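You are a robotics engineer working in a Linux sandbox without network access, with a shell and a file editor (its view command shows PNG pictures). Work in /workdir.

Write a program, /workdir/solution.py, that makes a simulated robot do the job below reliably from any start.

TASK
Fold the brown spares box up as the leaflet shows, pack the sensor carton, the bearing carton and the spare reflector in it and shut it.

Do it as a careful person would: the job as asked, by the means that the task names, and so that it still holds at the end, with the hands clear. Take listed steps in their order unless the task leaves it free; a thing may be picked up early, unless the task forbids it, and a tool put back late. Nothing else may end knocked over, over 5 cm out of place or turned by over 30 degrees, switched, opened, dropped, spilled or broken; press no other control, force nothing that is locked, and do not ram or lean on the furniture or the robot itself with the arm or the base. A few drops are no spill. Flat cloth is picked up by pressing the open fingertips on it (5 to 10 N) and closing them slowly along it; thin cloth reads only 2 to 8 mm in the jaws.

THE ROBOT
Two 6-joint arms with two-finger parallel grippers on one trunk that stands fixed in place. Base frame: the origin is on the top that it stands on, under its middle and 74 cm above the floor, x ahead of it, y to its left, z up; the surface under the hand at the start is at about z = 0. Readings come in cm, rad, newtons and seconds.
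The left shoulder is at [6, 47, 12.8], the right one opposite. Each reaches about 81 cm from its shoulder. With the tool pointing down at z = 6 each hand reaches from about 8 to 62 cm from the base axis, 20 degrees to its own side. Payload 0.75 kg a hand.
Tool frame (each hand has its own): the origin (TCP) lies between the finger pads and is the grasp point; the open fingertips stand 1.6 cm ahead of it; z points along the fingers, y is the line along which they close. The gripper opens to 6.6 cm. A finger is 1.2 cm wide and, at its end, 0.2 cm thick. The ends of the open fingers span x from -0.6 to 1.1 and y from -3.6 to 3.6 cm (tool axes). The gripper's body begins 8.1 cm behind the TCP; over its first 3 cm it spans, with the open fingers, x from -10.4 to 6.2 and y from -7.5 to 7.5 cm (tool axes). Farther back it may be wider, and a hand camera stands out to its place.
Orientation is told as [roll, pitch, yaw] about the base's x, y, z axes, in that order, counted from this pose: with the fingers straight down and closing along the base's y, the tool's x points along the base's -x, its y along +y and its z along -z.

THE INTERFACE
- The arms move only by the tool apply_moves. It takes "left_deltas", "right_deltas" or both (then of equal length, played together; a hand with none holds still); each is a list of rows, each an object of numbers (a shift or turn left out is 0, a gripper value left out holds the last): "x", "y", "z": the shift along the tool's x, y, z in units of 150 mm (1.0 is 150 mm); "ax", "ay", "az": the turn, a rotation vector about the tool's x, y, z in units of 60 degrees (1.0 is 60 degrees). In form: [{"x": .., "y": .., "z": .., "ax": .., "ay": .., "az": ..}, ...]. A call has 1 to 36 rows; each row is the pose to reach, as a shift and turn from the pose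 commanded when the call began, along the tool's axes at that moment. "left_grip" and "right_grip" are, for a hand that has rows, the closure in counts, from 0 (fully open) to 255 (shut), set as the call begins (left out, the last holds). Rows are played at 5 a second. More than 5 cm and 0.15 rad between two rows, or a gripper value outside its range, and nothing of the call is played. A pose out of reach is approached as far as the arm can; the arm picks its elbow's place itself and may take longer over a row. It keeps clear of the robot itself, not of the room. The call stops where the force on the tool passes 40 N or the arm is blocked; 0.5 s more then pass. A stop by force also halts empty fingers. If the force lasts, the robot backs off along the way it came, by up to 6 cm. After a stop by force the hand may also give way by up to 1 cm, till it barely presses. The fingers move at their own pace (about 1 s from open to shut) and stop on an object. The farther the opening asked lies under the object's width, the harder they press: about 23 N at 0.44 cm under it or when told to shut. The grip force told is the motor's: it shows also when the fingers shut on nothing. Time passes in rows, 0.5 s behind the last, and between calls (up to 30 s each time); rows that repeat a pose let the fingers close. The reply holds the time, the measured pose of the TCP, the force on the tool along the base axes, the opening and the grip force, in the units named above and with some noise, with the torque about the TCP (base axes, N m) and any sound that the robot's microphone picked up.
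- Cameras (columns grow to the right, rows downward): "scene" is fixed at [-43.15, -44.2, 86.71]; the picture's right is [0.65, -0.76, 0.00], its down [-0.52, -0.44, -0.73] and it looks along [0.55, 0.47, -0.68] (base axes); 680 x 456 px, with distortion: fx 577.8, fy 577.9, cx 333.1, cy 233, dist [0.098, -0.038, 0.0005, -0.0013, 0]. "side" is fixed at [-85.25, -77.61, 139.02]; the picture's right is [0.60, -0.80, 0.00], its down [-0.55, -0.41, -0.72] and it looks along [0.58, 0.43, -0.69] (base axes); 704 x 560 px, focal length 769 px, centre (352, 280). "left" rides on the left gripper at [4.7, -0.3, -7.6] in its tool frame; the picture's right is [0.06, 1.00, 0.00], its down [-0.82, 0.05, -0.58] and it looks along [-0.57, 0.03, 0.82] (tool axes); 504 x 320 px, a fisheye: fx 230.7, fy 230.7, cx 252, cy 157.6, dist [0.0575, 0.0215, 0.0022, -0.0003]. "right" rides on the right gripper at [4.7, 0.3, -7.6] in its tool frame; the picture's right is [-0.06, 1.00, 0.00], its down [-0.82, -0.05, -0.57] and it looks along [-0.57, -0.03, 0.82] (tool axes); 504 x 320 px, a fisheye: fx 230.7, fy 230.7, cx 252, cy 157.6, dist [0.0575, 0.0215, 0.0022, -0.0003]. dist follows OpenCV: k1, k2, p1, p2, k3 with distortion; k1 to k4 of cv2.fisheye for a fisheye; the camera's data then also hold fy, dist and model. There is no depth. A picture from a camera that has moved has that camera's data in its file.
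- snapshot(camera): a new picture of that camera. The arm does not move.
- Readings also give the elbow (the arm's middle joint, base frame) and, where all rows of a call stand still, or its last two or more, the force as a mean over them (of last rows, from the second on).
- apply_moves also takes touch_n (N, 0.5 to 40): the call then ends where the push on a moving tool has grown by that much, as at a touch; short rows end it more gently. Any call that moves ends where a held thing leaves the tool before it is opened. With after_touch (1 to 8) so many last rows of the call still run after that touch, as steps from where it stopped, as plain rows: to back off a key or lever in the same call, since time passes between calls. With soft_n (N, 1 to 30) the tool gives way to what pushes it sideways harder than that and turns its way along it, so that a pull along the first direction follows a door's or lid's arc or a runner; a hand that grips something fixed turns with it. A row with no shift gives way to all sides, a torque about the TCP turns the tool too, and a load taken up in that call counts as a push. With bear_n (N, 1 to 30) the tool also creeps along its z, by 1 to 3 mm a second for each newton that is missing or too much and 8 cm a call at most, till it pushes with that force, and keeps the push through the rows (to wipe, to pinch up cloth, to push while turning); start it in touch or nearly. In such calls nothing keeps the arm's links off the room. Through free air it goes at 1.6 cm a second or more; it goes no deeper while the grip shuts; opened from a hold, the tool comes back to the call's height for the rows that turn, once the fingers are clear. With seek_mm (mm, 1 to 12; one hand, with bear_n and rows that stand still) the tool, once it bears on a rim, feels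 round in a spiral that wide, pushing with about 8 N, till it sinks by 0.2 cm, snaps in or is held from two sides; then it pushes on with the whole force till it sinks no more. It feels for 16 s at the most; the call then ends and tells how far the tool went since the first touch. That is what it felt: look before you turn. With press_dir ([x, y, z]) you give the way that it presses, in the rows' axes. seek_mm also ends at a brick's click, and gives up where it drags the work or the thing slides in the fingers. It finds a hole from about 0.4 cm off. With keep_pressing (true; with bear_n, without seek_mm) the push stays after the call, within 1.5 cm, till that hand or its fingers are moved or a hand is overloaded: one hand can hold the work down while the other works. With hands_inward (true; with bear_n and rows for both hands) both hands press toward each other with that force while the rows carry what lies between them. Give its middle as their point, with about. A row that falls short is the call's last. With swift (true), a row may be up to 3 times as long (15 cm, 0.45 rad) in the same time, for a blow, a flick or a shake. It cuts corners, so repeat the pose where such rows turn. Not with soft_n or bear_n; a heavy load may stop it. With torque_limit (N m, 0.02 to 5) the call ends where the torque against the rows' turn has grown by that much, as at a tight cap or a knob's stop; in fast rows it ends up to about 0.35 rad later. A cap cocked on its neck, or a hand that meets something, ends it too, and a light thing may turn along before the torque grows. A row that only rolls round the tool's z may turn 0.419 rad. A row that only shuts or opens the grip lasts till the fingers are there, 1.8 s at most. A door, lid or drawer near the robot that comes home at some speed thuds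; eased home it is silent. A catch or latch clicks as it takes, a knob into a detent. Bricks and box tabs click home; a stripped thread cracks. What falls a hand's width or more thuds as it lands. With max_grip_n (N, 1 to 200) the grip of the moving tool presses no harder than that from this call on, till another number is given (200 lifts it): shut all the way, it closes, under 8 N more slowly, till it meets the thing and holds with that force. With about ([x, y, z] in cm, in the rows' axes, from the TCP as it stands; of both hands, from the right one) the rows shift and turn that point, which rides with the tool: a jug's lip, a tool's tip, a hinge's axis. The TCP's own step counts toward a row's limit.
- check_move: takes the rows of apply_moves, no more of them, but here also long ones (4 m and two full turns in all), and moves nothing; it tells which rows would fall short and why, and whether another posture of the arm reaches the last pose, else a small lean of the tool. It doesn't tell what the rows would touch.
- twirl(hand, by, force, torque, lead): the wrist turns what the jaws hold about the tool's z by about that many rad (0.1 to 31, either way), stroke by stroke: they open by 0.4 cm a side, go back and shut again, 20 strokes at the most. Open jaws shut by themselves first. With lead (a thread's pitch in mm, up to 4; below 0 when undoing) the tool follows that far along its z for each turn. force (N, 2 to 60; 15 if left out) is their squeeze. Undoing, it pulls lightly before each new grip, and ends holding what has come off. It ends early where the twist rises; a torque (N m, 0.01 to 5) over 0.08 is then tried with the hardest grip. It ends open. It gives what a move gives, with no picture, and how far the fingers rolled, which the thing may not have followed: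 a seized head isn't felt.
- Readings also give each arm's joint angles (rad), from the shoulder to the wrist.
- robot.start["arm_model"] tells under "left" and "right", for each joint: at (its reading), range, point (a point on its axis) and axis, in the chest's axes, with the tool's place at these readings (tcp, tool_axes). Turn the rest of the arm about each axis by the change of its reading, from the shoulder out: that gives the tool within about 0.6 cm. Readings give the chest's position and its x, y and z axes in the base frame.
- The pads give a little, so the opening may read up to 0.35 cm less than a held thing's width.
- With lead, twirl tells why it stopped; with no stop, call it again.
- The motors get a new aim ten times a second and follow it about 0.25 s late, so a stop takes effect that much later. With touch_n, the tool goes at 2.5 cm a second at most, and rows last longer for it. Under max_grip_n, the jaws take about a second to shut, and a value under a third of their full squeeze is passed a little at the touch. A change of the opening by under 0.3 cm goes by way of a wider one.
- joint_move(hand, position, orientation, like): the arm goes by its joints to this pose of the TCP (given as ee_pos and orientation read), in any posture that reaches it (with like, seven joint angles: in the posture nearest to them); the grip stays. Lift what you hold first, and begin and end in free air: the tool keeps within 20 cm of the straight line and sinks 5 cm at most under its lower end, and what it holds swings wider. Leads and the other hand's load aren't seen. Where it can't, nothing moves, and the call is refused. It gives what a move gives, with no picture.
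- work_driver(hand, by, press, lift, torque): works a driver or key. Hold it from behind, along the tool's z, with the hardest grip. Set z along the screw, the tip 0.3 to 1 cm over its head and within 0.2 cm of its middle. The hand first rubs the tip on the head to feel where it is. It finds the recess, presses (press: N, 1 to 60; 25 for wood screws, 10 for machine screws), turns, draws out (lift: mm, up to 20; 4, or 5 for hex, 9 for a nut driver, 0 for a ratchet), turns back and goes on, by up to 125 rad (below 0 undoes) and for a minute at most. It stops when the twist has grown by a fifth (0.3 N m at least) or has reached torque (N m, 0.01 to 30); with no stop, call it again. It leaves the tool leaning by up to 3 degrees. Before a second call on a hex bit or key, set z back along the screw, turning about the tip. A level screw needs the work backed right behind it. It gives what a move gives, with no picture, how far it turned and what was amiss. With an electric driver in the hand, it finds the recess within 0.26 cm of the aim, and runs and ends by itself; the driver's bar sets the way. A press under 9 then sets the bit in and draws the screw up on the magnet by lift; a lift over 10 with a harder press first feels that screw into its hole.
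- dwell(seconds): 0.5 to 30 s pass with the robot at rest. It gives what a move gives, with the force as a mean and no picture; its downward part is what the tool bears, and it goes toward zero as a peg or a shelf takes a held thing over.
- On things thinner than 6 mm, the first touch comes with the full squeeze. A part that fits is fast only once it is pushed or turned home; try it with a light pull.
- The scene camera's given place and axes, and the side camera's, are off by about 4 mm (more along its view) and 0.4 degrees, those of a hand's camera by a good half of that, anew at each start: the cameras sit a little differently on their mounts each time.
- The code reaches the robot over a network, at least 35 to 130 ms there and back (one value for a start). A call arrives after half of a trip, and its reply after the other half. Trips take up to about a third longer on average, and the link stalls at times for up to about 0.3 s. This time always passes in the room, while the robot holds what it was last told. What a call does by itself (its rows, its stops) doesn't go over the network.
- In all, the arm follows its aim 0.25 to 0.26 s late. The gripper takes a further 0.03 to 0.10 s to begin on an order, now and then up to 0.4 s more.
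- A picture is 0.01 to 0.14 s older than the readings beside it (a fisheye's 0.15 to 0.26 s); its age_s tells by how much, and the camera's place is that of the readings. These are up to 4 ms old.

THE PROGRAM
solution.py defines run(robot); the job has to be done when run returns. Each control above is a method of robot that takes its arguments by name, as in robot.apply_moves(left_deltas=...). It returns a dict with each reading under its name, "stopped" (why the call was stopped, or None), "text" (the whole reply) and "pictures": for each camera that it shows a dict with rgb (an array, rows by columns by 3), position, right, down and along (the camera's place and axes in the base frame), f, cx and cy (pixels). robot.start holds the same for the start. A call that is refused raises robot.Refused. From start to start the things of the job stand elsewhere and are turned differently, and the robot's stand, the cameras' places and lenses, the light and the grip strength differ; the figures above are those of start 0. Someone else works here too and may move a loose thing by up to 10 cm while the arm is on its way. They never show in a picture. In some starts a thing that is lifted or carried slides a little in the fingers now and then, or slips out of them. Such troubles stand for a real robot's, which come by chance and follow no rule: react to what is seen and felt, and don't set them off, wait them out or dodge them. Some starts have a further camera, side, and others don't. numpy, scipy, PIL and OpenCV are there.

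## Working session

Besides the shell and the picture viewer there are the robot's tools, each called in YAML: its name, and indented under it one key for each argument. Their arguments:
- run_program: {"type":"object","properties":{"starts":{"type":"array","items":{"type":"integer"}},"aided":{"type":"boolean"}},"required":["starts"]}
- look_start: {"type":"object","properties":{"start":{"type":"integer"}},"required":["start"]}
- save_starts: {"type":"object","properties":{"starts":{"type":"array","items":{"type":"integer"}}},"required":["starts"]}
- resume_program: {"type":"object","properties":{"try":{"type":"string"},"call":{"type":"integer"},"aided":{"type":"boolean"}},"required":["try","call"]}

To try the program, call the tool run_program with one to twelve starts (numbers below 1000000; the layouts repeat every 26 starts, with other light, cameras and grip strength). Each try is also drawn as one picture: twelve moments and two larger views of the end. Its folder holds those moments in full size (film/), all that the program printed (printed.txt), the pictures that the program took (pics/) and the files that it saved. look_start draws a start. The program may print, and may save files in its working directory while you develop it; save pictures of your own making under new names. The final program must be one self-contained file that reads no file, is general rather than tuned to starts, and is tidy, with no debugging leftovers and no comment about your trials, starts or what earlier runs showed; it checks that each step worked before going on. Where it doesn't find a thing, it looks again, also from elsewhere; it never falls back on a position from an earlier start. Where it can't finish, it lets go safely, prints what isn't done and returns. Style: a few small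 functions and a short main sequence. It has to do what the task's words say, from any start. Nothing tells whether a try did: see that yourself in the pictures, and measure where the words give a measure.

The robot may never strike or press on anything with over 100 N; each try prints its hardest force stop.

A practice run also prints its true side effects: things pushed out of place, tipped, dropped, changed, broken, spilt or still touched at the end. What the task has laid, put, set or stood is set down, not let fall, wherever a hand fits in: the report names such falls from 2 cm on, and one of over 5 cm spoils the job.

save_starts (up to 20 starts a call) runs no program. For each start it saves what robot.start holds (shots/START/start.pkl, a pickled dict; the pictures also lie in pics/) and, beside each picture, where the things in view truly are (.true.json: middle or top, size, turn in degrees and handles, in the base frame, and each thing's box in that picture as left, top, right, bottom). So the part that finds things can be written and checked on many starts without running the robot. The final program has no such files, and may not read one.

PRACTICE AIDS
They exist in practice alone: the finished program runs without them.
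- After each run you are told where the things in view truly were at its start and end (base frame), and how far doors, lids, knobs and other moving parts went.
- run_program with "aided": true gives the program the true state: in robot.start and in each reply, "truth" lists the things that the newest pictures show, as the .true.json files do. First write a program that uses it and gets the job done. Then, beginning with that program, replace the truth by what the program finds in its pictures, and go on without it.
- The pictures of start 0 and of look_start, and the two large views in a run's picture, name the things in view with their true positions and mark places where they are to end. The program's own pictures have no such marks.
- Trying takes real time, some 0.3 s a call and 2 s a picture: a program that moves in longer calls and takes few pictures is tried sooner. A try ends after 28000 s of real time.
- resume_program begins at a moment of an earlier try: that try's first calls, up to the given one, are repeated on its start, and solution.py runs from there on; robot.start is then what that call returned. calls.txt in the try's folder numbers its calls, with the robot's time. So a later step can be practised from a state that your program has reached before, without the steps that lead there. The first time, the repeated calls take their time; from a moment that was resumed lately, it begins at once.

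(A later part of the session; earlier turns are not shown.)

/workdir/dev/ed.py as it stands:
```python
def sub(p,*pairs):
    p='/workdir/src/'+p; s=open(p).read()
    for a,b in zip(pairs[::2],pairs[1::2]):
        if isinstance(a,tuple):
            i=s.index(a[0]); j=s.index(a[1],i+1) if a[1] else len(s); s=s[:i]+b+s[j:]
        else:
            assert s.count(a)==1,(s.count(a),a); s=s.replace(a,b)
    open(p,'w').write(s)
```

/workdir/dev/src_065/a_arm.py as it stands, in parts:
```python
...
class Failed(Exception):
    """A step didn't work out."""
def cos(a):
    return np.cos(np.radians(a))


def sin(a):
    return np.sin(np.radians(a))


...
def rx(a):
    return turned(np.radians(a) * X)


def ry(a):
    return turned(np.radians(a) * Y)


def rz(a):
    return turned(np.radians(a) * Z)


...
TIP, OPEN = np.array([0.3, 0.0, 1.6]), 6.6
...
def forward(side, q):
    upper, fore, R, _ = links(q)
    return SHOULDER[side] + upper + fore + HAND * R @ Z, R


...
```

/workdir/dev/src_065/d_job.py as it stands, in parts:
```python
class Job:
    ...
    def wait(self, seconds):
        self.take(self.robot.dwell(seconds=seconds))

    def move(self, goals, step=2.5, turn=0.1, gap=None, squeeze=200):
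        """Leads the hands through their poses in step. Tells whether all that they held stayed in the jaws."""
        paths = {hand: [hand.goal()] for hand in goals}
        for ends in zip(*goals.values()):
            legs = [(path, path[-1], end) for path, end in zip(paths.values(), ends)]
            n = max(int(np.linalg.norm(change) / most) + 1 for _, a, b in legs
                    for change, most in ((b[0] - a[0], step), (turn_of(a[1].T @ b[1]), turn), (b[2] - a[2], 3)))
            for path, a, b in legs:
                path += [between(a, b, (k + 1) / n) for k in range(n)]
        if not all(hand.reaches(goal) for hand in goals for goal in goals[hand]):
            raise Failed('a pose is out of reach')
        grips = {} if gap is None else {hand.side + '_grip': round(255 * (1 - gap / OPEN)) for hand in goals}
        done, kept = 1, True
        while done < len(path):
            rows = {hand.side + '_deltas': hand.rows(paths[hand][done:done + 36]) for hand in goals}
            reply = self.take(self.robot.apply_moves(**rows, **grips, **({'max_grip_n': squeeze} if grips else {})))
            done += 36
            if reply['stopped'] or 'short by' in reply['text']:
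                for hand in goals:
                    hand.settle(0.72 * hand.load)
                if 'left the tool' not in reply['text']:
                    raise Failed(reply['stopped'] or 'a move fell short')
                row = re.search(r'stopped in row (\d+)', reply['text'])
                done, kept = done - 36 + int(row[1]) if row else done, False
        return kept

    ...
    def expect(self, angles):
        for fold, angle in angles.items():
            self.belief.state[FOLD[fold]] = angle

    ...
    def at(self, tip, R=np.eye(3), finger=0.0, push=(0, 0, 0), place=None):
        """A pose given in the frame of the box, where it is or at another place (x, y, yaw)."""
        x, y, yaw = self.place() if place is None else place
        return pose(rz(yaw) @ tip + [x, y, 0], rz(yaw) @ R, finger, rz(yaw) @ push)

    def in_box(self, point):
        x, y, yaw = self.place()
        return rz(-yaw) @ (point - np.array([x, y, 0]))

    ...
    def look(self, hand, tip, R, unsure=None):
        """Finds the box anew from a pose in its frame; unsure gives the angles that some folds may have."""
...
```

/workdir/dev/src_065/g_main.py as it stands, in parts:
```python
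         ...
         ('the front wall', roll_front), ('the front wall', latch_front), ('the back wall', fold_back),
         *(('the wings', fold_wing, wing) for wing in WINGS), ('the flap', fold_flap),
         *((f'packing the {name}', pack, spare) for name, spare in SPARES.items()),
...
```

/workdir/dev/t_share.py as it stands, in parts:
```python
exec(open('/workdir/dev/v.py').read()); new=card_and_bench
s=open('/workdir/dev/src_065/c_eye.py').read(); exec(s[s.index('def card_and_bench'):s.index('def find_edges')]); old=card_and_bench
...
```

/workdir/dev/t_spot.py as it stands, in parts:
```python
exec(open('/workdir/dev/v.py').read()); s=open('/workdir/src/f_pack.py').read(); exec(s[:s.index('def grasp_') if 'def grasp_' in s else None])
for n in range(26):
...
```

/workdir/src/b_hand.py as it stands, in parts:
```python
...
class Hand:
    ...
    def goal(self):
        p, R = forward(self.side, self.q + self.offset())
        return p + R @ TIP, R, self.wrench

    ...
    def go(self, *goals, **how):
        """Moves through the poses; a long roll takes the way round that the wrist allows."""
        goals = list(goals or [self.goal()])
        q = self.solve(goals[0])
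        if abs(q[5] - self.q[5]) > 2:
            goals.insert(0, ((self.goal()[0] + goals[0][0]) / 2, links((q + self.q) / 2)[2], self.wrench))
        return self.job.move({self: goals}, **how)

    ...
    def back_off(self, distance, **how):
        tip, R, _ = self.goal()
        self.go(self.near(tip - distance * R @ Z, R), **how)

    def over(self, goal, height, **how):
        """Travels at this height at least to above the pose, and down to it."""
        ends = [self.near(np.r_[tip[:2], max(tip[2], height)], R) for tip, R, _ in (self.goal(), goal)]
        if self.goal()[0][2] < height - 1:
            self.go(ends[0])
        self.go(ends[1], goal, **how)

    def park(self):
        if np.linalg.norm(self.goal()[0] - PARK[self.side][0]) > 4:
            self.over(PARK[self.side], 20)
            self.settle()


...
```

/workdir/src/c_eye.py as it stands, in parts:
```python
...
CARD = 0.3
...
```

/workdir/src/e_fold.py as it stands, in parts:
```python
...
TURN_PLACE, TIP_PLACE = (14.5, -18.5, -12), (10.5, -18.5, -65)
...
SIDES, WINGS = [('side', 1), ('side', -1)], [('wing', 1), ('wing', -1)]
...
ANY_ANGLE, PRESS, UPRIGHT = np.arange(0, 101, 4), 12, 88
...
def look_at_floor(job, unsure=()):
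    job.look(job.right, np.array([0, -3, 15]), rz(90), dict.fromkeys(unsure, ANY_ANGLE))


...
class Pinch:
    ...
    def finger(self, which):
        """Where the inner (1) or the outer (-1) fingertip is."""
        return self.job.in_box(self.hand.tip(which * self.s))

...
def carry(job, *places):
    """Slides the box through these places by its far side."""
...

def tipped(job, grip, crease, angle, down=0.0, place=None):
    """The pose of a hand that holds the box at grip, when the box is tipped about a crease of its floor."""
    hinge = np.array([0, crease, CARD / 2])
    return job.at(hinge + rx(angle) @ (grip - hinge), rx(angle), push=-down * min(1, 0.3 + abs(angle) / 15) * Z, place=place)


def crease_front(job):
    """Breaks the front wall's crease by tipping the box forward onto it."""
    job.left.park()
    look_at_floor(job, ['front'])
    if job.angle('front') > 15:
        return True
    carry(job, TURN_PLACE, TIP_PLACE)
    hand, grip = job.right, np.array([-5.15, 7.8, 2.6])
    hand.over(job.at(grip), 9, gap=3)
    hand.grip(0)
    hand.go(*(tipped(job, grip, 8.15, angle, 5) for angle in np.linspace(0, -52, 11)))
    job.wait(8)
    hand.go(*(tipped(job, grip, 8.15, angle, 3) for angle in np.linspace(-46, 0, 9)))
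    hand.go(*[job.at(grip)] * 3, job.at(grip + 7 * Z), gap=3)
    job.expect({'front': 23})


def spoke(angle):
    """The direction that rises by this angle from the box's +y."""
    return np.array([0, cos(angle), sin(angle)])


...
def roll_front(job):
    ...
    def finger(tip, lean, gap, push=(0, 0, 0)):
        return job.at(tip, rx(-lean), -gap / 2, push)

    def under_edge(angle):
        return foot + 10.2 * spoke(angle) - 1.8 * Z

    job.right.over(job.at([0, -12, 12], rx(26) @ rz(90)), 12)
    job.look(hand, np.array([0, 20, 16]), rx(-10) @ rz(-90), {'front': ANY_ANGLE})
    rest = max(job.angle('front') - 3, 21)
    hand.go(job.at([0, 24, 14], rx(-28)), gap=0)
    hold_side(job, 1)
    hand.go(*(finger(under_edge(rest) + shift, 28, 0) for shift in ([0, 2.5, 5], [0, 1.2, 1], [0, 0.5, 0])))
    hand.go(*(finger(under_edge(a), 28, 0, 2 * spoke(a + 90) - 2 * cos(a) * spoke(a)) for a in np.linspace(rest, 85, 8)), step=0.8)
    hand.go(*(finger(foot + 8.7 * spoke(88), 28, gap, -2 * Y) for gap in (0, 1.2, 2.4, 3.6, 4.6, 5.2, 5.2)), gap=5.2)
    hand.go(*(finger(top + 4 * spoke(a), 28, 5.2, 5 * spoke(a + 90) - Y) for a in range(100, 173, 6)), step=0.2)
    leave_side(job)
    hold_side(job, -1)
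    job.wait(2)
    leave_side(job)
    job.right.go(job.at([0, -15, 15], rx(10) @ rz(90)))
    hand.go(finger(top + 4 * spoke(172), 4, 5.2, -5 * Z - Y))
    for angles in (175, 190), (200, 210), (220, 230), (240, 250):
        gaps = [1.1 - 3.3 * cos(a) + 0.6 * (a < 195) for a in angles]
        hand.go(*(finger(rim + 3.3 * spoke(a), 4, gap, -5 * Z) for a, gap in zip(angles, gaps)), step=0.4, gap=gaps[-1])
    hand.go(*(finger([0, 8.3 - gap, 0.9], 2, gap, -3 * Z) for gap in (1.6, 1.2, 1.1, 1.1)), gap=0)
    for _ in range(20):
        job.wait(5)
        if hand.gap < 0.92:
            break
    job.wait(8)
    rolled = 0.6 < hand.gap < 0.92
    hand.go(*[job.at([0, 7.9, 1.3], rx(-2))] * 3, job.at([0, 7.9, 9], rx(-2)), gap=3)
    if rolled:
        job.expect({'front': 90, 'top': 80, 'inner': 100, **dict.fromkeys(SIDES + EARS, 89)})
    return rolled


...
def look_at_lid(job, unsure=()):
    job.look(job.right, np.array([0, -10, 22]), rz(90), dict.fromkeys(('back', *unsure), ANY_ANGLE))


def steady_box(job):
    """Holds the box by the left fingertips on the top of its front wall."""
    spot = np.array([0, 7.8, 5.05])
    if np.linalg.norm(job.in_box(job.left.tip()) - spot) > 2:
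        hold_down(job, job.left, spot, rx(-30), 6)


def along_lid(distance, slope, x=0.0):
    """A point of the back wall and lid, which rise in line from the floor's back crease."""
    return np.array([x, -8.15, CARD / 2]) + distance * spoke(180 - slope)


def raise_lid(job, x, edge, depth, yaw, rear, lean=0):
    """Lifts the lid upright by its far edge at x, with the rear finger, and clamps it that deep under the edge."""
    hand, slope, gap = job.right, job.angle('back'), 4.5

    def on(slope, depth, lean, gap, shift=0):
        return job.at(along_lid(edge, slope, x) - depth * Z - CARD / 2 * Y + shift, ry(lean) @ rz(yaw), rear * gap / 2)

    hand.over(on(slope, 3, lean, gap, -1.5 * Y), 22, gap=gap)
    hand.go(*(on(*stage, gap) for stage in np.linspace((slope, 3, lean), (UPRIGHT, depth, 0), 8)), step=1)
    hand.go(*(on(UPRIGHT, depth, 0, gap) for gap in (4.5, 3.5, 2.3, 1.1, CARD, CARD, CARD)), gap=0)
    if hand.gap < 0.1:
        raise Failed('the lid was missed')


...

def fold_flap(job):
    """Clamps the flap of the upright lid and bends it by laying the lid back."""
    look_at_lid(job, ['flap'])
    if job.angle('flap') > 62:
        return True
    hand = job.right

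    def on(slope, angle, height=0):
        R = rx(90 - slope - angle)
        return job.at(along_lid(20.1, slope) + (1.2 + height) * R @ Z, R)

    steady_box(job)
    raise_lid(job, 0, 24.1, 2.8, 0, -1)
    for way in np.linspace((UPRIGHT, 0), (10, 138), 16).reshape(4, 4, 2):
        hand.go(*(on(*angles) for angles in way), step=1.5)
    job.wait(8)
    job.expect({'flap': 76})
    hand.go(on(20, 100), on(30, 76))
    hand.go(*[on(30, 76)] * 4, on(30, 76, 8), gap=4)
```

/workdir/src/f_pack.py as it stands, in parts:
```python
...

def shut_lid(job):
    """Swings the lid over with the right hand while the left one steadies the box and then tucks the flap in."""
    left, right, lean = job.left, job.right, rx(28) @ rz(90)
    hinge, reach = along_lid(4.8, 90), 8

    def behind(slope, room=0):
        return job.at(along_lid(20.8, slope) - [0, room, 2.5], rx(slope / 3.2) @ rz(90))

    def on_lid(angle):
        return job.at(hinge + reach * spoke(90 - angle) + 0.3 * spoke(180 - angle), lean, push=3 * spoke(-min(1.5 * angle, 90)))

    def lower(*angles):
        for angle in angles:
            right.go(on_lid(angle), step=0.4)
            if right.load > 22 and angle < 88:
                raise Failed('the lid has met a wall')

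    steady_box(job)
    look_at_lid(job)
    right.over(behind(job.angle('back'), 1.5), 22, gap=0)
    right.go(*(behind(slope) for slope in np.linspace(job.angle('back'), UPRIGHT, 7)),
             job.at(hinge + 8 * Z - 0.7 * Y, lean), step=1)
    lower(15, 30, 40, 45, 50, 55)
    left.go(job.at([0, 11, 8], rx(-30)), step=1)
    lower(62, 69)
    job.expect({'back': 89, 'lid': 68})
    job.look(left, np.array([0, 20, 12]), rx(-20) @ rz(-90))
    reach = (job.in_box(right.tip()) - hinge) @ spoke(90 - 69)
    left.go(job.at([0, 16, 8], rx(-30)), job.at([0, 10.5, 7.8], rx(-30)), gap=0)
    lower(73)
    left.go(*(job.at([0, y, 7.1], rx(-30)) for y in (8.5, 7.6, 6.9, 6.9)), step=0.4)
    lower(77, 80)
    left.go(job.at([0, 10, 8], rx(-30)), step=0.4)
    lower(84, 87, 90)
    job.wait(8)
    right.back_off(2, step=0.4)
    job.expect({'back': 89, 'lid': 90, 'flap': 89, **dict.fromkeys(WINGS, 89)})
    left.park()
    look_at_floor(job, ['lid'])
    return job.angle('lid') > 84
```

```bash
cd /workdir && for s in 1 4 5 8 9 16; do echo == $s; grep -E 'roll_front:(844|847|848|853|855)' runs/068_start$s/log.txt | cut -c1-110 | sed 's/roll_front//'; grep -c roll_front:850 runs/068_start$s/log.txt; done
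```

```text
== 1
  295 :844 l -0.2,7.1,4.5 e-0.2,0.3,-0.8 F-1,3,3 w5.22/0 box 17.5,-12.6,2.0 FW=89 WT=80
  296 :847 l -0.2,7.2,3.3 e-0.2,0.6,-0.9 F-0,0,5 w4.90/0 S+=90 FE+=91 FW=91 WT=94 FE-=91
  297 :847 l -0.2,7.0,2.4 e-0.2,0.4,-0.7 F1,-2,4 w4.03/1 WT=98 S-=90 IW=29
  298 :847 l -0.3,7.2,1.7 e-0.3,0.3,-0.6 F0,-0,3 w3.55/1 box 17.5,-12.3,2.0 IW=43
!! 298 :847 stopped in row 4 (left hand): the held thing left the tool; the commanded pose is now th
  299 :847 l -0.4,7.4,1.9 e-0.4,-0.1,0.1 F-0,4,1 w2.34/3 box 17.4,-12.7,1.0 FE+=90 FW=88 WT=92 IW=64
!! 299 :847 stopped in row 3 (left hand): the held thing left the tool; the commanded pose is now th
  300 :848 l -0.3,7.1,1.7 e-0.3,-0.7,0.8 F-1,-1,12 w1.76/26 box 17.6,-13.3,1.0 WT=86 IW=79
  309 :853 l -0.1,7.3,1.7 e-0.1,-0.4,0.8 F-0,-1,10 w0.83/23
  310 :855 l -0.1,7.6,8.2 e-0.1,-0.3,-0.8 F0,0,-1 w3.04/0 t=0 IW=104
8
== 4
  364 :844 l 0.1,7.2,4.4 e0.1,0.5,-1.0 F-1,3,2 w5.25/1 WT=83 IW=19
  365 :847 l 0.1,7.3,3.2 e0.1,0.6,-1.0 F0,0,5 w4.95/0 box 17.6,-12.8,1.0 S+=90 FE+=92 WT=95 S-=90 FE
  366 :847 l 0.3,7.2,2.1 e0.3,0.6,-1.0 F1,-3,5 w3.96/0 box 17.7,-12.5,1.0 FW=90 WT=98 IW=33
  367 :847 l 0.2,7.5,1.4 e0.2,0.6,-1.0 F0,-1,2 w3.22/1 IW=48
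!! 367 :847 stopped in row 4 (left hand): the held thing left the tool; the commanded pose is now th
  368 :847 l 0.1,7.5,1.3 e0.1,0.0,-0.5 F2,-4,3 w2.33/4 box 17.3,-12.9,1.0 FE+=90 IW=59 FE-=90
  369 :848 l -0.1,7.4,1.3 e-0.1,-0.3,0.5 F-0,-1,6 w2.07/33 WT=95 IW=65
  375 :853 l -0.1,7.7,1.4 e-0.1,-0.1,0.5 F-0,1,3 w0.82/26
  376 :855 l -0.1,7.7,8.9 e-0.1,-0.2,-0.1 F1,-0,-1 w3.02/0 WT=75 IW=104
5
== 5
  336 :844 l -0.2,6.9,4.6 e-0.2,0.2,-0.7 F0,2,3 w5.25/1 FW=86 WT=80 IW=21
  337 :847 l -0.2,7.1,3.4 e-0.2,0.4,-0.8 F-0,-1,5 w4.95/0 box 18.0,-12.9,1.0 S+=90 FW=89 FE-=92 WT=9
  338 :847 l -0.2,7.0,2.5 e-0.2,0.4,-0.7 F0,-1,5 w3.96/0 box 18.0,-12.5,1.0 S-=90 WT=98 IW=32
  339 :847 l -0.2,7.3,1.5 e-0.2,0.3,-0.8 F-1,-1,2 w3.20/1 FE-=90 IW=49
!! 339 :847 stopped in row 4 (left hand): the held thing left the tool; the commanded pose is now th
  340 :847 l -0.3,7.4,1.4 e-0.3,-0.1,-0.4 F0,-6,3 w2.28/3 box 17.8,-12.8,0.0 IW=61
  341 :848 l -0.2,7.3,1.4 e-0.2,-0.4,0.5 F-0,-3,3 w2.11/32 WT=95 IW=65
  349 :853 l -0.0,7.6,1.4 e-0.0,-0.1,0.5 F-0,-1,4 w0.82/24
  350 :855 l 0.1,7.7,9.0 e0.1,-0.2,0.0 F0,-1,-1 w3.04/0 t=0 WT=74 IW=104
7
== 8
  311 :844 l -0.1,7.0,4.6 e-0.1,0.3,-0.7 F-1,3,2 w5.22/1 box 17.9,-12.4,1.0 IW=14 WT=85 FW=87
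  312 :847 l -0.2,7.1,3.4 e-0.2,0.4,-0.8 F1,-0,5 w4.92/1 FE+=92 IW=16 WT=97 FW=90 S+=90 FE-=92 S-=90
  313 :847 l -0.1,7.0,2.5 e-0.1,0.4,-0.6 F-0,-0,8 w3.96/1 box 17.9,-12.0,1.0 IW=28
  314 :847 l -0.2,7.4,1.3 e-0.2,0.5,-1.0 F1,-4,3 w3.27/2 IW=48
  315 :847 l -0.3,7.8,1.2 e-0.3,0.4,-0.6 F0,-5,3 w2.40/8 box 17.7,-11.8,-1.0 FE+=90 IW=60 FE-=90
  316 :848 l -0.2,7.8,1.2 e-0.2,0.1,0.4 F-1,-2,5 w2.19/25 IW=65 WT=95
  326 :853 l -0.1,8.0,1.2 e-0.1,0.3,0.3 F-1,1,2 w0.84/22
  327 :855 l -0.0,7.9,9.0 e-0.0,0.0,-0.0 F1,-0,-1 w3.03/0 IW=104 WT=75
9
== 9
  271 :844 l -0.0,6.9,4.5 e-0.0,0.2,-0.8 F-1,3,3 w5.24/1 box 17.9,-12.6,2.0 WT=83
  272 :847 l -0.1,7.1,3.4 e-0.1,0.4,-0.8 F-0,-1,5 w4.93/0 S+=90 WT=96
  273 :847 l -0.0,7.0,2.7 e-0.0,0.4,-0.5 F0,0,6 w3.96/1 box 17.9,-12.3,2.0 IW=26 WT=98
  274 :847 l -0.1,7.4,1.4 e-0.1,0.5,-0.9 F1,-4,3 w3.22/1 IW=48
  275 :847 l -0.2,7.7,1.3 e-0.2,0.2,-0.4 F0,-6,4 w2.32/6 IW=60
  276 :848 l -0.1,7.8,1.3 e-0.1,0.0,0.4 F-1,-0,5 w2.02/29 IW=71 WT=91 FW=89
  281 :853 l 0.1,8.0,1.3 e0.1,0.2,0.4 F-0,0,3 w0.83/28
  282 :855 l 0.0,8.0,8.9 e0.0,0.1,-0.1 F-1,0,-1 w3.02/0 IW=104 WT=75
4
== 16
  290 :844 l -0.1,7.1,4.6 e-0.1,0.4,-0.7 F-0,4,1 w5.23/0 box 18.2,-12.4,2.0 WT=76
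  291 :847 l -0.0,7.2,3.4 e-0.0,0.6,-0.8 F-0,1,4 w4.91/0 WT=90
  292 :847 l 0.0,7.0,2.5 e0.0,0.5,-0.7 F1,-2,4 w3.93/0 S+=90 WT=98 IW=30 S-=90
  293 :847 l -0.1,7.3,1.8 e-0.1,0.4,-0.5 F0,0,2 w3.20/1 BE+=87 WT=96 IW=47
!! 293 :847 stopped in row 4 (left hand): the held thing left the tool; the commanded pose is now th
  294 :847 l -0.2,7.3,1.7 e-0.2,-0.1,-0.1 F1,-5,4 w2.31/2 box 17.9,-12.8,1.0 FW=89 IW=59
  295 :848 l -0.3,7.3,1.7 e-0.3,-0.4,0.8 F-0,-4,7 w1.98/25 WT=94 IW=66
  310 :853 l -0.0,7.6,1.7 e-0.0,-0.2,0.8 F-0,-1,5 w0.83/25 t=2
  311 :855 l 0.1,7.6,9.1 e0.1,-0.3,0.1 F-1,-1,-1 w3.04/0 t=0 IW=105
14
```

```bash
cd /workdir && for d in runs/068_start* runs/066_start*; do echo == $d; grep -E 'crease_front:' $d/log.txt | sed 's/crease_front//' | awk 'NR%6==3 || NR%6==5' | cut -c1-130 ; done
```

```text
== runs/068_start1
  254 :793 r -5.0,10.0,1.7 e0.2,0.1,-0.2 F1,-1,5 w0.19/33 box 10.4,-17.8,-67.0 t=50 BW=-2 FE+=86 FW=50 FE-=88
  256 :795 r -5.0,7.8,2.5 e0.1,0.0,-0.1 F-3,2,-0 w0.19/33 t=0 BW=0 FW=27
== runs/068_start16
  249 :793 r -5.1,9.5,1.6 e0.1,-0.4,-0.3 F1,-3,5 w0.21/26 box 10.5,-18.4,-66.0 t=51 BW=-2 FW=51 FE-=87
  251 :795 r -5.0,7.5,2.4 e0.2,-0.3,-0.2 F-2,2,-0 w0.18/26 box 10.2,-18.5,-67.0 t=0 BW=0 FW=27
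== runs/068_start19
  271 :793 r -5.2,9.8,1.7 e-0.1,-0.1,-0.2 F0,-2,5 w0.20/33 box 4.8,-13.1,-102.0 t=33 FW=32 FE-=52 S-=57 BW=-3
  273 :795 r -5.2,8.2,2.8 e-0.0,0.4,0.2 F-3,3,1 w0.24/33 box 6.2,-15.3,-92.0 t=1 FW=16 FE-=63 S-=76 BW=1
  296 :793 r -5.3,9.5,1.6 e-0.2,-0.4,-0.3 F2,-2,5 w0.19/33 box 4.2,-12.8,-103.0 t=34 FW=34 FE-=53 S-=54 BW=-3
  298 :795 r -5.1,7.8,2.8 e0.1,-0.0,0.2 F-2,3,2 w0.23/34 box 5.8,-15.2,-91.0 t=1 FW=16 FE-=63 S-=77 BW=1
== runs/068_start4
  323 :793 r -5.2,10.0,1.8 e-0.0,0.1,-0.1 F1,-1,5 w0.19/33 t=51 FW=51 BW=-2
  325 :795 r -5.3,7.8,2.6 e-0.1,-0.0,-0.0 F-2,2,-0 w0.18/33 box 9.8,-17.9,-66.0 t=0 FW=27 BW=0
== runs/068_start5
  295 :793 r -5.1,9.8,1.8 e0.0,-0.1,-0.2 F1,-1,6 w0.20/33 box 10.5,-18.5,-65.0 t=51 BW=-2 FW=51 FE-=88
  297 :795 r -5.2,7.6,2.6 e-0.1,-0.2,-0.0 F-3,3,0 w0.17/33 box 9.9,-18.2,-67.0 t=0 BW=0 FW=27
== runs/068_start7
  240 :793 r -5.1,9.8,1.8 e0.0,-0.1,-0.2 F1,-1,5 w0.24/20 box 9.6,-17.9,-69.0 t=49 FE+=86 FW=49 BW=-2 FE-=85
  242 :795 r -5.0,7.7,2.6 e0.1,-0.1,-0.0 F-2,3,-1 w0.20/21 box 9.1,-17.9,-71.0 t=0 FW=26 BW=0 S-=78
== runs/068_start8
  270 :793 r -5.4,9.5,1.6 e-0.2,-0.4,-0.3 F1,-2,4 w0.21/26 box 10.0,-17.8,-69.0 t=50 FW=50 FE-=86 S-=76
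  272 :795 r -5.1,7.7,2.5 e0.0,-0.1,-0.1 F-1,1,-1 w0.21/25 box 9.2,-17.7,-73.0 t=1 FW=27 FE-=82 S-=79
== runs/068_start9
  230 :793 r -5.2,9.6,1.7 e-0.0,-0.3,-0.2 F2,-2,3 w0.20/34 box 10.2,-18.1,-68.0 t=50 FW=50 S-=74 FE-=87
  232 :795 r -5.1,7.6,2.6 e0.0,-0.2,-0.0 F-2,2,-1 w0.18/33 box 9.1,-17.8,-73.0 t=0 FW=27 S-=77 FE-=82
== runs/066_start1
  252 :784 r -5.2,9.4,1.8 e-0.1,-0.2,-0.3 F1,-2,4 w0.19/33 box 9.7,-17.9,-67.0 t=43 BW=-2 FW=43 FE-=87
  254 :786 r -5.2,7.5,2.5 e-0.1,-0.3,-0.1 F-2,2,-1 w0.19/33 box 9.4,-17.9,-68.0 t=0 BW=0 FW=23
== runs/066_start12
  242 :784 r -5.6,9.7,2.1 e-0.5,0.1,-0.0 F-1,-1,7 w0.18/33 t=43 FW=43 BW=-2
  244 :786 r -5.4,7.8,2.6 e-0.2,-0.0,0.0 F-2,3,0 w0.18/33 t=0 FW=23 BW=0
== runs/066_start16
  279 :784 r -5.2,9.6,1.9 e-0.0,-0.1,-0.2 F2,-2,5 w0.21/26 box 10.4,-18.1,-66.0 t=43 FW=43 FE-=88
  281 :786 r -5.1,7.8,2.5 e0.0,0.0,-0.1 F-3,2,-1 w0.18/26 t=0 FW=23
== runs/066_start19
  267 :784 r -5.1,9.3,1.8 e0.0,-0.3,-0.4 F1,-2,5 w0.20/33 box 9.7,-17.8,-69.0 t=43 FW=43 FE-=85 S-=74 BW=-2
  269 :786 r -5.2,7.6,2.4 e-0.1,-0.2,-0.2 F-2,1,0 w0.19/33 box 8.6,-17.4,-74.0 t=0 FW=22 FE-=81 S-=76 BW=0
== runs/066_start2
  293 :784 r -5.2,9.6,2.1 e-0.1,-0.0,-0.1 F2,-0,5 w0.23/25 t=43 BW=-2 FW=43
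  295 :786 r -5.2,7.7,2.6 e-0.0,-0.1,-0.0 F-2,2,-1 w0.19/25 t=0 BW=0 FW=23
== runs/066_start7
```

```bash
cd /workdir && cp -r src dev/src_068 && cat > /tmp/e.py <<'E'
import sys; sys.path.insert(0,'/workdir/dev')
from ed import sub
sub('d_job.py', "done - 36 + int(row[1]) if row else done, False", "done - 37 + int(row[1]) if row else done, False")
sub('e_fold.py',
('def tipped(', 'def spoke('), '''def tipped(job, grip, crease, angle, down=0.0, place=None, R=np.eye(3)):
    """The pose of a hand that holds the box at grip, when the box is tipped about a crease of its floor."""
    hinge = np.array([0, crease, CARD / 2])
    return job.at(hinge + rx(angle) @ (grip - hinge), rx(angle) @ R, push=-down * min(1, 0.3 + abs(angle) / 15) * Z, place=place)


def crease_front(job):
    """Breaks the front wall's crease by taking an ear, squaring its side and tipping the box forward."""
    job.left.park()
    look_at_floor(job, ['front'])
    if job.angle('front') > 18:
        return True
    carry(job, TURN_PLACE, TIP_PLACE)
    hand, grip, R = job.right, np.array([-4.7, 7.8, 2]), ry(2)
    hand.over(job.at(grip + [-0.5, 0, 0.8], ry(-10)), 9, gap=3)
    hand.grip(0)
    hand.go(*(tipped(job, grip, 8.15, angle, 7, R=R) for angle in np.linspace(0, -52, 11)))
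    job.wait(8)
    hand.go(*(tipped(job, grip, 8.15, angle, 3, R=R) for angle in np.linspace(-46, 0, 9)))
    hand.go(*[job.at(grip, R)] * 3, job.at(grip + 7.5 * Z), gap=3)
    job.expect({'front': 26})


''',
('    hand.go(*(finger(under_edge(a), 28, 0, 2', '    hand.go(*(finger(top + 4 * spoke(a), 28'),
'''    hand.go(*(finger(under_edge(a), 28, 0, 2 * spoke(a + 90) - 2 * cos(a) * spoke(a)) for a in np.linspace(rest, 52, 5)), step=0.8)
    hand.go(*(finger(under_edge(54), 28, gap, 2 * spoke(150)) for gap in (0, 1.2, 2.4, 3.6, 4.6, 5.2, 5.2)), gap=5.2)
    hand.go(*(finger(foot + 8.4 * spoke(a), 28, 5.2, 2 * spoke(a + 100)) for a in np.linspace(54, 88, 5)), step=0.8)
''',
'''    for _ in range(20):
        job.wait(5)
''', '''    for _ in range(30):
        job.wait(10)
''',
"    hand.go(*[job.at([0, 7.9, 1.3], rx(-2))] * 3, job.at([0, 7.9, 9], rx(-2)), gap=3)",
"    hand.go(*[job.at([0, 7.9, 1.3], rx(-2))] * 4, job.at([0, 7.9, 9], rx(-2)), gap=OPEN)",
('def raise_lid(', 'def fold_flap('), '''def raise_lid(job, x, edge, depth, yaw, rear, lean=0, gap=4.5):
    """Lifts the lid upright by its far edge at x with the rear finger, which ends that deep under the edge."""
    def on(slope, depth, lean, shift=0):
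        return job.at(along_lid(edge, slope, x) - depth * Z - CARD / 2 * Y + shift, ry(lean) @ rz(yaw), rear * gap / 2)

    steady_box(job)
    job.right.over(on(job.angle('back'), 3, lean, -1.5 * Y), 22, gap=gap)
    job.right.go(*(on(*stage) for stage in np.linspace((job.angle('back'), 3, lean), (UPRIGHT, depth, 0), 8)), step=1)


def clamp_lid(job, rear):
    """Shuts the jaws on the lid, while the rear finger stays where it is."""
    hand = job.right
    tip, R, wrench = hand.goal()
    hand.go(*((tip + rear * way * R @ Y, R, wrench) for way in (0, 0.5, 1.1, 1.7, 2.1, 2.1, 2.1)), gap=0)
    if hand.gap < 0.1:
        raise Failed('the lid was missed')


def fold_wing(job, wing):
    """Clamps a wing of the upright lid and twists it inward; the hand leans away as it nears the lid."""
    look_at_lid(job, [wing])
    if job.angle(wing) > 62:
        return True
    hand, s, most, rest = job.right, wing[1], 138, 78

    def on(angle, height=0):
        R = rz(90 + s * (angle - 90))
        return job.at(along_lid(16.9 + height, UPRIGHT, 8.25 * s) + 2.9 * R @ X, R @ ry(min(0.3 * angle, 12)))

    raise_lid(job, 11.15 * s, 18.3, 1.4, 90 - 90 * s, -s, lean=-10)
    clamp_lid(job, -s)
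    hand.go(*(on(angle) for angle in np.linspace(10, most, 14)))
    job.wait(8)
    job.expect({wing: rest})
    hand.go(*(on(angle) for angle in np.linspace(most, rest, 6)))
    hand.go(*[on(rest)] * 5, on(rest, 7), gap=3)


def crimp_wing(job, wing):
    """Squeezes a wing toward the upright lid, so far that it springs back to a right angle."""
    look_at_lid(job, [wing])
    if job.angle(wing) > 83:
        return True
    hand, s = job.right, wing[1]
    raise_lid(job, 5.7 * s, 24.1, 7.3, -45 * s, -1, gap=OPEN)

    def astride(half, gap, height=0):
        R = rz(-s * half)
        return job.at(along_lid(16.8 + height, UPRIGHT, 5.3 * s) - CARD / 2 * Y + 0.6 * s * R @ X, R, -gap / 2)

    for half in 42, 33, 24, 15:
        gap = 5.9 * sin(half) + CARD
        hand.go(*[astride(half, gap)] * 2, gap=gap - 0.12)
    job.wait(8)
    job.expect({wing: 88})
    hand.go(*[astride(45, OPEN)] * 2, astride(45, OPEN, 8), gap=OPEN)


''',
'''    steady_box(job)
    raise_lid(job, 0, 24.1, 2.8, 0, -1)
''', '''    raise_lid(job, 0, 24.1, 2.8, 0, -1)
    clamp_lid(job, -1)
''')
sub('g_main.py', "*(('the wings', fold_wing, wing) for wing in WINGS), ('the flap', fold_flap),",
 "*(('the wings', step, wing) for wing in WINGS for step in (fold_wing, crimp_wing)), ('the flap', fold_flap),")
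sub('f_pack.py', ('def shut_lid(', ''), '''def shut_lid(job):
    """Swings the lid over with the right hand while the left one steadies the box and then tucks the flap in."""
    left, right, lean = job.left, job.right, rx(28) @ rz(90)
    hinge, reach = along_lid(4.8, 90), 7.5

    def behind(slope, room=0):
        return job.at(along_lid(20.8, slope) - [0, room, 2.5], rx(slope / 3.2) @ rz(90))

    def on_lid(angle, force=1.5):
        return job.at(hinge + reach * spoke(90 - angle) + 0.3 * spoke(180 - angle), lean, push=force * spoke(-min(1.5 * angle, 90)))

    def on_flap(angle, y=6.7):
        return job.at([0, y, hinge[2] + 15.3 * cos(angle) - 2.1], rx(-30))

    steady_box(job)
    look_at_lid(job)
    right.over(behind(job.angle('back'), 1.5), 22, gap=0)
    right.go(*(behind(slope) for slope in np.linspace(job.angle('back'), UPRIGHT, 7)),
             job.at(hinge + reach * Z - 0.7 * Y, lean), step=1)
    for angle in 15, 30, 40, 45, 50, 55, 62, 68:
        right.go(on_lid(angle), step=0.4)
        if right.load > 10:
            raise Failed('a wing has met a side')
        if angle == 55:
            left.go(job.at([0, 11, 8], rx(-30)), step=1)
    job.expect({'back': 89, 'lid': 67})
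    job.look(left, np.array([0, 20, 12]), rx(-20) @ rz(-90))
    reach = (job.in_box(right.tip()) - hinge) @ spoke(90 - 68)
    left.go(on_flap(68, 16), on_flap(68, 10.5), gap=0)
    left.go(on_flap(68), step=0.4)
    for angle in 72, 76, 80:
        job.move({left: [on_flap(angle)], right: [on_lid(angle, 3)]}, step=0.2)
    left.go(job.at([0, 10, 8], rx(-30)), step=0.4)
    for angle in 84, 87, 90:
        right.go(on_lid(angle, 3), step=0.2)
    job.wait(8)
    right.back_off(2, step=0.4)
    job.expect({'back': 89, 'lid': 92, 'flap': 88})
    right.back_off(10)
    job.wait(20)
    job.look(left, np.array([0, 20, 12]), rx(-20) @ rz(-90), {'lid': ANY_ANGLE})
    return job.angle('back') + job.angle('lid') > 174


''')
E
python3 /tmp/e.py && ./mk 21 068_start19 11
```

```text
resume at call 252
```

resume_program:
  try: "068_start19"
  call: 252
  aided: true

```text
start 19: the program ran to its end; ended at 1020 s after 161 calls; force stops 0; side effects: spares box flap is still touched; picture: runs/069_start19/film.png
truly, at the start (base frame, cm): brown spares box middle [17.9, -19.7, 0.2], turned 142.0 degrees; sensor carton middle [14.5, 24.5, 1.5], turned 8.0 degrees; brown spares box inside top [17.8, -19.8, 0.3], turned 142.0 degrees; bearing carton middle [15.2, 16.5, 1.4], turned 8.0 degrees; spare reflector middle [15.9, 8.5, 1.3], turned 1.0 degrees; leaflet middle [48.2, -20.0, 13.3], turned -88.0 degrees; brown spares box left front ear middle [33.3, -18.1, 0.2], turned to -0.0 degrees (shut 90.0, open 0.0); brown spares box wall top middle [26.1, -9.2, 0.2], turned to -0.0 degrees (shut 90.0, open 0.0); brown spares box front wall middle [24.5, -11.4, 0.2], turned to -0.0 degrees (shut 90.0, open 0.0); brown spares box inner wall middle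 [27.8, -7.1, 0.2], turned to 0.0 degrees (shut 90.0, open 0.0); brown spares box left side middle [26.7, -26.5, 0.2], turned to 0.0 degrees (shut 90.0, open 0.0); brown spares box right front ear middle [15.8, -4.4, 0.2], turned to -0.0 degrees (shut 90.0, open 0.0); spares tray middle [15.2, 16.5, 0.7], turned 5.0 degrees; brown spares box right side middle [9.2, -12.9, 0.2], turned to 0.0 degrees (shut 90.0, open 0.0); brown spares box left back ear middle [20.2, -34.8, 0.2], turned to 0.0 degrees (shut 90.0, open 0.0); brown spares box back wall middle [11.4, -28.0, 0.2], turned to -0.0 degrees (shut 90.0, open 0.0)
truly, at the end (base frame, cm): brown spares box middle [14.2, -4.2, 1.5], turned -177.0 degrees; sensor carton middle [14.6, 25.2, 1.5], turned 6.0 degrees; brown spares box inside top [14.2, -4.3, 1.7], turned -177.0 degrees; bearing carton middle [15.0, 17.3, 1.4], turned 6.0 degrees; spare reflector middle [15.4, 9.3, 1.3], turned -1.0 degrees; brown spares box wall top middle [13.8, 4.4, 5.0], turned to 79.8 degrees (shut 90.0, open 0.0); brown spares box left front ear middle [19.6, 4.2, 2.6], turned to 89.6 degrees (shut 90.0, open 0.0); brown spares box inner wall middle [13.9, 3.6, 2.8], turned to 99.2 degrees (shut 90.0, open 0.0); brown spares box front wall middle [13.8, 4.3, 2.5], turned to 89.5 degrees (shut 90.0, open 0.0); brown spares box left side middle [22.9, -3.4, 3.9], turned to 88.7 degrees (shut 90.0, open 0.0); brown spares box lid flap middle [14.8, -16.2, 24.6], turned to -3.3 degrees (shut 90.0, open 0.0); brown spares box right front ear middle [8.1, 3.7, 2.6], turned to 89.6 degrees (shut 90.0, open 0.0); brown spares box left lid wing middle [23.2, -12.4, 15.8], turned to 79.4 degrees (shut 90.0, open 0.0); brown spares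 box left back ear middle [20.6, -11.3, 5.3], turned to 88.1 degrees (shut 90.0, open 0.0); brown spares box right side middle [5.5, -4.2, 3.9], turned to 88.7 degrees (shut 90.0, open 0.0); brown spares box lid middle [14.7, -14.5, 15.2], turned to 3.4 degrees (shut 90.0, open 0.0)
truly, parts that move: brown spares box left front ear turns from 90 (shut) to 0 (open) degrees: -0 at the start, -1.1 to 148.9 on the way, 89.6 at the end; brown spares box wall top turns from 90 (shut) to 0 (open) degrees: -0 at the start, -0.4 to 98.4 on the way, 79.8 at the end; brown spares box front wall turns from 90 (shut) to 0 (open) degrees: -0 at the start, -1 to 90.6 on the way, 89.5 at the end; brown spares box inner wall turns from 90 (shut) to 0 (open) degrees: 0 at the start, 0 to 107.4 on the way, 99.2 at the end; brown spares box left side turns from 90 (shut) to 0 (open) degrees: 0 at the start, 0 to 130.4 on the way, 88.7 at the end; brown spares box right front ear turns from 90 (shut) to 0 (open) degrees: -0 at the start, -1.2 to 149.7 on the way, 89.6 at the end; brown spares box right side turns from 90 (shut) to 0 (open) degrees: 0 at the start, 0 to 130.3 on the way, 88.7 at the end; brown spares box left back ear turns from 90 (shut) to 0 (open) degrees: 0 at the start, -0.3 to 148.3 on the way, 88.1 at the end
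```

```bash
cd /workdir && ./S 069; grep -E 'crease_front:|roll_front:' runs/069*/log.txt | cut -c1-130 | sed 's/crease_front//;s/roll_front//'; W=140 ./C '069*' 340 385
```

```text
== 069_start19 11:252 12:279 13:288 14:328 15:336 16:356 17:373 CUT
   S+=88 FW=90 S-=88 WT=80 IW=100 FE+=90 FE-=90 BW=35 BE+=89 BE-=87 LID=3 W+=79 FL=-4
  269 :791 r -5.2,7.9,2.9 e0.0,0.1,0.1 F-1,0,1 w2.98/0
  270 :792 r -5.1,8.0,2.7 e0.1,0.2,-0.1 F-0,0,3 w0.18/33 box 11.3,-18.3,-65.0
  271 :793 r -4.6,9.2,1.2 e0.1,-0.2,-0.3 F2,-4,5 w0.19/33 box 11.0,-18.5,-64.0 t=52 FW=52 S-=90
  272 :794 r -4.7,9.3,1.2 e0.0,-0.1,-0.4 F2,-2,5 w0.19/33
  273 :795 r -4.6,8.0,1.8 e0.1,0.2,-0.2 F-3,2,0 w0.18/33 box 10.9,-18.2,-65.0 t=0 FW=28
  274 :796 r -4.5,7.9,9.4 e0.2,0.1,-0.1 F-0,-0,-2 w2.98/0 S-=76
  289 :830 r 0.2,-11.8,11.9 e0.2,0.2,-0.1 F-0,2,1 w6.58/0
  294 :833 l 0.1,24.3,14.0 e0.1,0.3,0.0 F1,-2,0 w0.00/26
  298 :835 l 0.2,18.2,2.6 e0.2,0.3,0.1 F-0,2,1 w0.00/25
  299 :836 l 0.3,14.4,6.8 e0.3,-0.1,0.4 F-1,7,3 w0.00/25 WT=6 FW=44 IW=5
  300 :837 l 0.0,16.4,5.6 e0.0,-0.1,0.3 F1,-3,-2 w5.19/0 FW=48
  301 :838 l 0.3,10.9,7.5 e0.3,0.2,0.1 F-1,4,1 w5.18/0 FE+=89 FW=81
  302 :839 l -0.0,6.5,5.1 e-0.0,-0.2,-0.0 F1,1,5 w5.22/1 WT=55 FW=90 IW=14 FE-=104 S-=79
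  303 :839 l 0.0,6.3,4.3 e0.0,-0.1,0.0 F0,-0,7 w5.24/1 WT=66 FE-=108 S-=83
  309 :842 r -8.6,-2.3,1.8 e0.0,0.2,-0.0 F-3,-0,14 w0.35/33
  312 :844 r -0.1,-14.8,14.9 e-0.1,0.2,-0.1 F-1,-1,-2 w4.05/0 WT=78 FW=89
  313 :845 l -0.1,7.1,4.6 e-0.1,0.3,-0.7 F-1,1,2 w5.22/1 box 18.1,-12.5,2.0 WT=86 IW=9
  314 :848 l -0.1,7.2,3.4 e-0.1,0.5,-0.8 F-0,-0,6 w4.91/0 FE+=91 WT=97 FW=91 IW=14 S+=90 FE-=91 S-=90
  315 :848 l -0.0,7.0,2.6 e-0.0,0.5,-0.5 F0,-2,6 w3.92/0 box 18.2,-12.1,2.0 IW=25
  316 :848 l -0.1,7.3,2.0 e-0.1,0.4,-0.3 F0,0,2 w3.56/2 IW=38
!! 316 :848 stopped in row 4 (left hand): the held thing left the tool; the commanded pose is now the measured one
  317 :848 l -0.1,7.0,2.0 e-0.1,0.1,-0.3 F1,-3,3 w3.58/1
  318 :848 l -0.2,7.2,1.8 e-0.2,-0.2,0.1 F-0,1,1 w2.57/1 box 18.0,-12.5,1.0 IW=52
!! 318 :848 stopped in row 2 (left hand): the held thing left the tool; the commanded pose is now the measured one
  319 :848 l -0.3,7.3,1.9 e-0.3,-0.2,0.1 F0,1,2 w2.53/2 FE+=90 FE-=90
!! 319 :848 stopped in row 1 (left hand): the held thing left the tool; the commanded pose is now the measured one
  320 :848 l -0.2,7.4,1.5 e-0.2,-0.0,-0.3 F-0,-2,2 w2.28/3 IW=59
  321 :849 l -0.1,7.4,1.5 e-0.1,-0.4,0.6 F1,-3,8 w1.97/31 WT=93 FW=89 IW=67
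  322 :851 l -0.1,7.4,1.5 e-0.1,-0.3,0.6 F0,-0,8 w1.85/27 WT=88 IW=74
  323 :851 l -0.1,7.5,1.5 e-0.1,-0.3,0.6 F1,0,7 w1.74/23 WT=84 IW=80
  324 :851 l -0.1,7.5,1.5 e-0.1,-0.2,0.6 F0,0,8 w1.58/32 WT=80 IW=87
  325 :851 l -0.1,7.6,1.5 e-0.1,-0.1,0.6 F0,2,9 w1.39/33 WT=75 IW=95 S+=88 S-=88
  326 :851 l -0.1,7.7,1.5 e-0.1,-0.0,0.6 F1,0,10 w0.82/29 box 18.2,-12.8,1.0 WT=73 IW=107
  327 :854 l -0.1,7.7,1.5 e-0.1,-0.0,0.6 F1,1,7 w0.82/28 t=2
  328 :856 l -0.1,7.6,8.7 e-0.1,-0.3,-0.3 F-1,0,-0 w6.58/0 t=0 WT=76 IW=103
  340 view:549 r -0.2,-10.0,21.3 e-0.2,0.0,-0.7 F-0,-3,-2 w6.60/0
  341 view:550 r -0.2,-10.0,21.4 e-0.2,0.0,-0.6 F-1,-2,-1 w6.60/0
V 343 ok 328 1.0 [ 18.  -12.8   0.6] [-0.2 -0.  -0.4] BW=-0/-0
  344 fold_back:881 r -0.3,8.0,2.5 e-0.3,0.2,0.3 F1,1,0 w4.00/0
  345 fold_back:882 r -0.4,8.0,2.5 e-0.4,0.2,0.3 F0,0,3 w0.84/34
  346 fold_back:885 r 0.0,18.3,8.5 e-0.1,-0.1,0.0 F-1,-4,-0 w0.85/33 box 18.2,-0.7,1.0 t=20 FW=90 BW=12
  347 fold_back:887 r -0.1,-11.6,16.0 e-0.1,0.3,0.2 F-0,-1,8 w0.89/33 box 18.6,-1.0,0.0 t=91 BE+=90 BW=91 BE-=90
  348 fold_back:888 r -0.1,-11.7,16.0 e-0.1,0.2,0.2 F0,-1,8 w0.89/34
  349 fold_back:889 r -0.2,6.1,7.6 e-0.2,0.0,0.1 F-0,-3,1 w0.84/33 box 17.9,-0.2,1.0 t=18 IW=100 BE+=87 BW=38 BE-=87
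  350 fold_back:892 r 0.0,8.0,2.5 e0.0,0.2,0.3 F-2,-5,2 w0.84/33 box 19.6,-6.7,0.0 t=0
  351 fold_back:893 r -0.0,8.3,20.2 e-0.0,0.5,-0.0 F-2,-5,-2 w4.04/0
  352 view:549 r -0.0,8.3,22.0 e-0.0,0.5,0.0 F-2,-4,-2 w4.04/0
  353 view:549 r 0.0,-9.7,22.2 e0.0,0.3,0.2 F2,3,1 w6.60/0
  354 view:550 r 0.0,-9.8,22.2 e0.0,0.2,0.2 F0,2,0 w6.60/0
V 356 ok 292 1.0 [19.5 -6.7 -0.3] [-0.1 -0.1 -0.3] BW=38/38
# 16 356 fold_wing [('wing', 1)] 23:57:58
  357 view:549 r 0.1,-10.1,22.1 e0.1,-0.1,0.1 F1,3,1 w6.60/0
  358 view:550 r 0.1,-10.1,22.1 e0.1,-0.1,0.1 F1,2,1 w6.60/0
V 360 ok 294 1.0 [19.5 -6.7 -0.3] [-0.1 -0.1 -0.3] BW=37/38 W+=6/1
  361 hold_down:650 l 0.4,8.0,6.3 e0.4,0.2,0.2 F0,-1,1 w0.00/25
  362 hold_down:651 l 0.4,8.0,4.9 e0.4,0.2,-0.2 F1,0,10 w0.00/25
  363 raise_lid:918 r 11.1,-22.1,7.9 e-0.0,-0.0,-0.4 F1,1,1 w4.50/0
  364 raise_lid:919 r 11.0,-6.7,16.6 e-0.2,0.0,-0.4 F-2,-3,-1 w4.51/0 BE+=89 LID=5
  365 clamp_lid:926 r 10.7,-8.4,16.8 e-0.4,0.4,-0.3 F1,2,1 w0.18/32 LID=3
  366 fold_wing:944 r 6.8,-7.2,16.9 e0.7,-0.4,-0.1 F4,2,1 w0.19/33 W+=134 FL=-19
  367 fold_wing:945 r 6.8,-7.3,16.9 e0.7,-0.5,-0.1 F3,1,0 w0.19/33
  368 fold_wing:947 r 8.8,-6.0,16.8 e-0.1,-0.1,-0.3 F-2,-5,0 w0.18/33 W+=77 FL=-7
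  369 fold_wing:948 r 8.9,-5.9,23.7 e0.0,0.2,-0.3 F-2,-4,-3 w2.98/0
  370 view:549 r -0.2,-9.9,21.8 e-0.2,0.1,-0.2 F0,3,1 w6.58/0 LID=-1
  371 view:550 r -0.2,-9.9,21.7 e-0.2,0.1,-0.3 F1,2,1 w6.58/0
V 373 ok 262 1.0 [19.4 -6.9  0. ] [-0.1 -0.1 -1. ] BW=37/37 W+=78/77 FL=0/-7
# 17 373 crimp_wing [('wing', 1)] 23:59:01
  374 view:549 r -0.1,-9.9,22.1 e-0.1,0.1,0.1 F-0,4,2 w6.58/0
  375 view:550 r -0.1,-9.9,22.1 e-0.1,0.1,0.1 F1,2,0 w6.58/0
V 377 ok 266 1.0 [19.3 -6.9  0.1] [-0.2 -0.1 -0.9] BW=37/37 W+=79/77 FL=0/-7
  378 raise_lid:918 r 8.1,-26.8,11.8 e0.0,-0.2,0.1 F0,1,1 w6.58/0
  379 raise_lid:919 r 8.4,-7.1,16.8 e0.4,-0.3,-0.1 F-2,-3,-2 w6.59/0 LID=6 FL=-6
  380 crimp_wing:965 r 7.6,-8.0,17.0 e0.4,-0.3,0.1 F3,4,2 w4.12/0 W+=85 FL=-2
  381 crimp_wing:965 r 7.5,-8.2,17.1 e0.7,-0.4,0.1 F3,1,2 w3.44/0 box 19.3,-6.9,0.0 W+=96 FL=-4
  382 crimp_wing:965 r 7.2,-8.4,17.1 e0.8,-0.5,0.1 F4,2,2 w2.55/0 box 19.1,-6.9,-2.0 W+=106
  383 crimp_wing:965 r 6.9,-8.6,17.0 e0.7,-0.5,0.1 F1,0,0 w1.73/3 W+=122
!! 383 crimp_wing:965 stopped in row 3 (right hand): the held thing left the tool; the commanded pose is now the measured one
  384 crimp_wing:965 r 6.6,-8.4,17.0 e0.5,-0.2,0.1 F1,-1,1 w1.76/4 box 18.6,-6.9,-4.0
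  385 crimp_wing:966 r 6.5,-8.3,16.9 e0.4,-0.2,-0.0 F1,-0,1 w1.76/4
```

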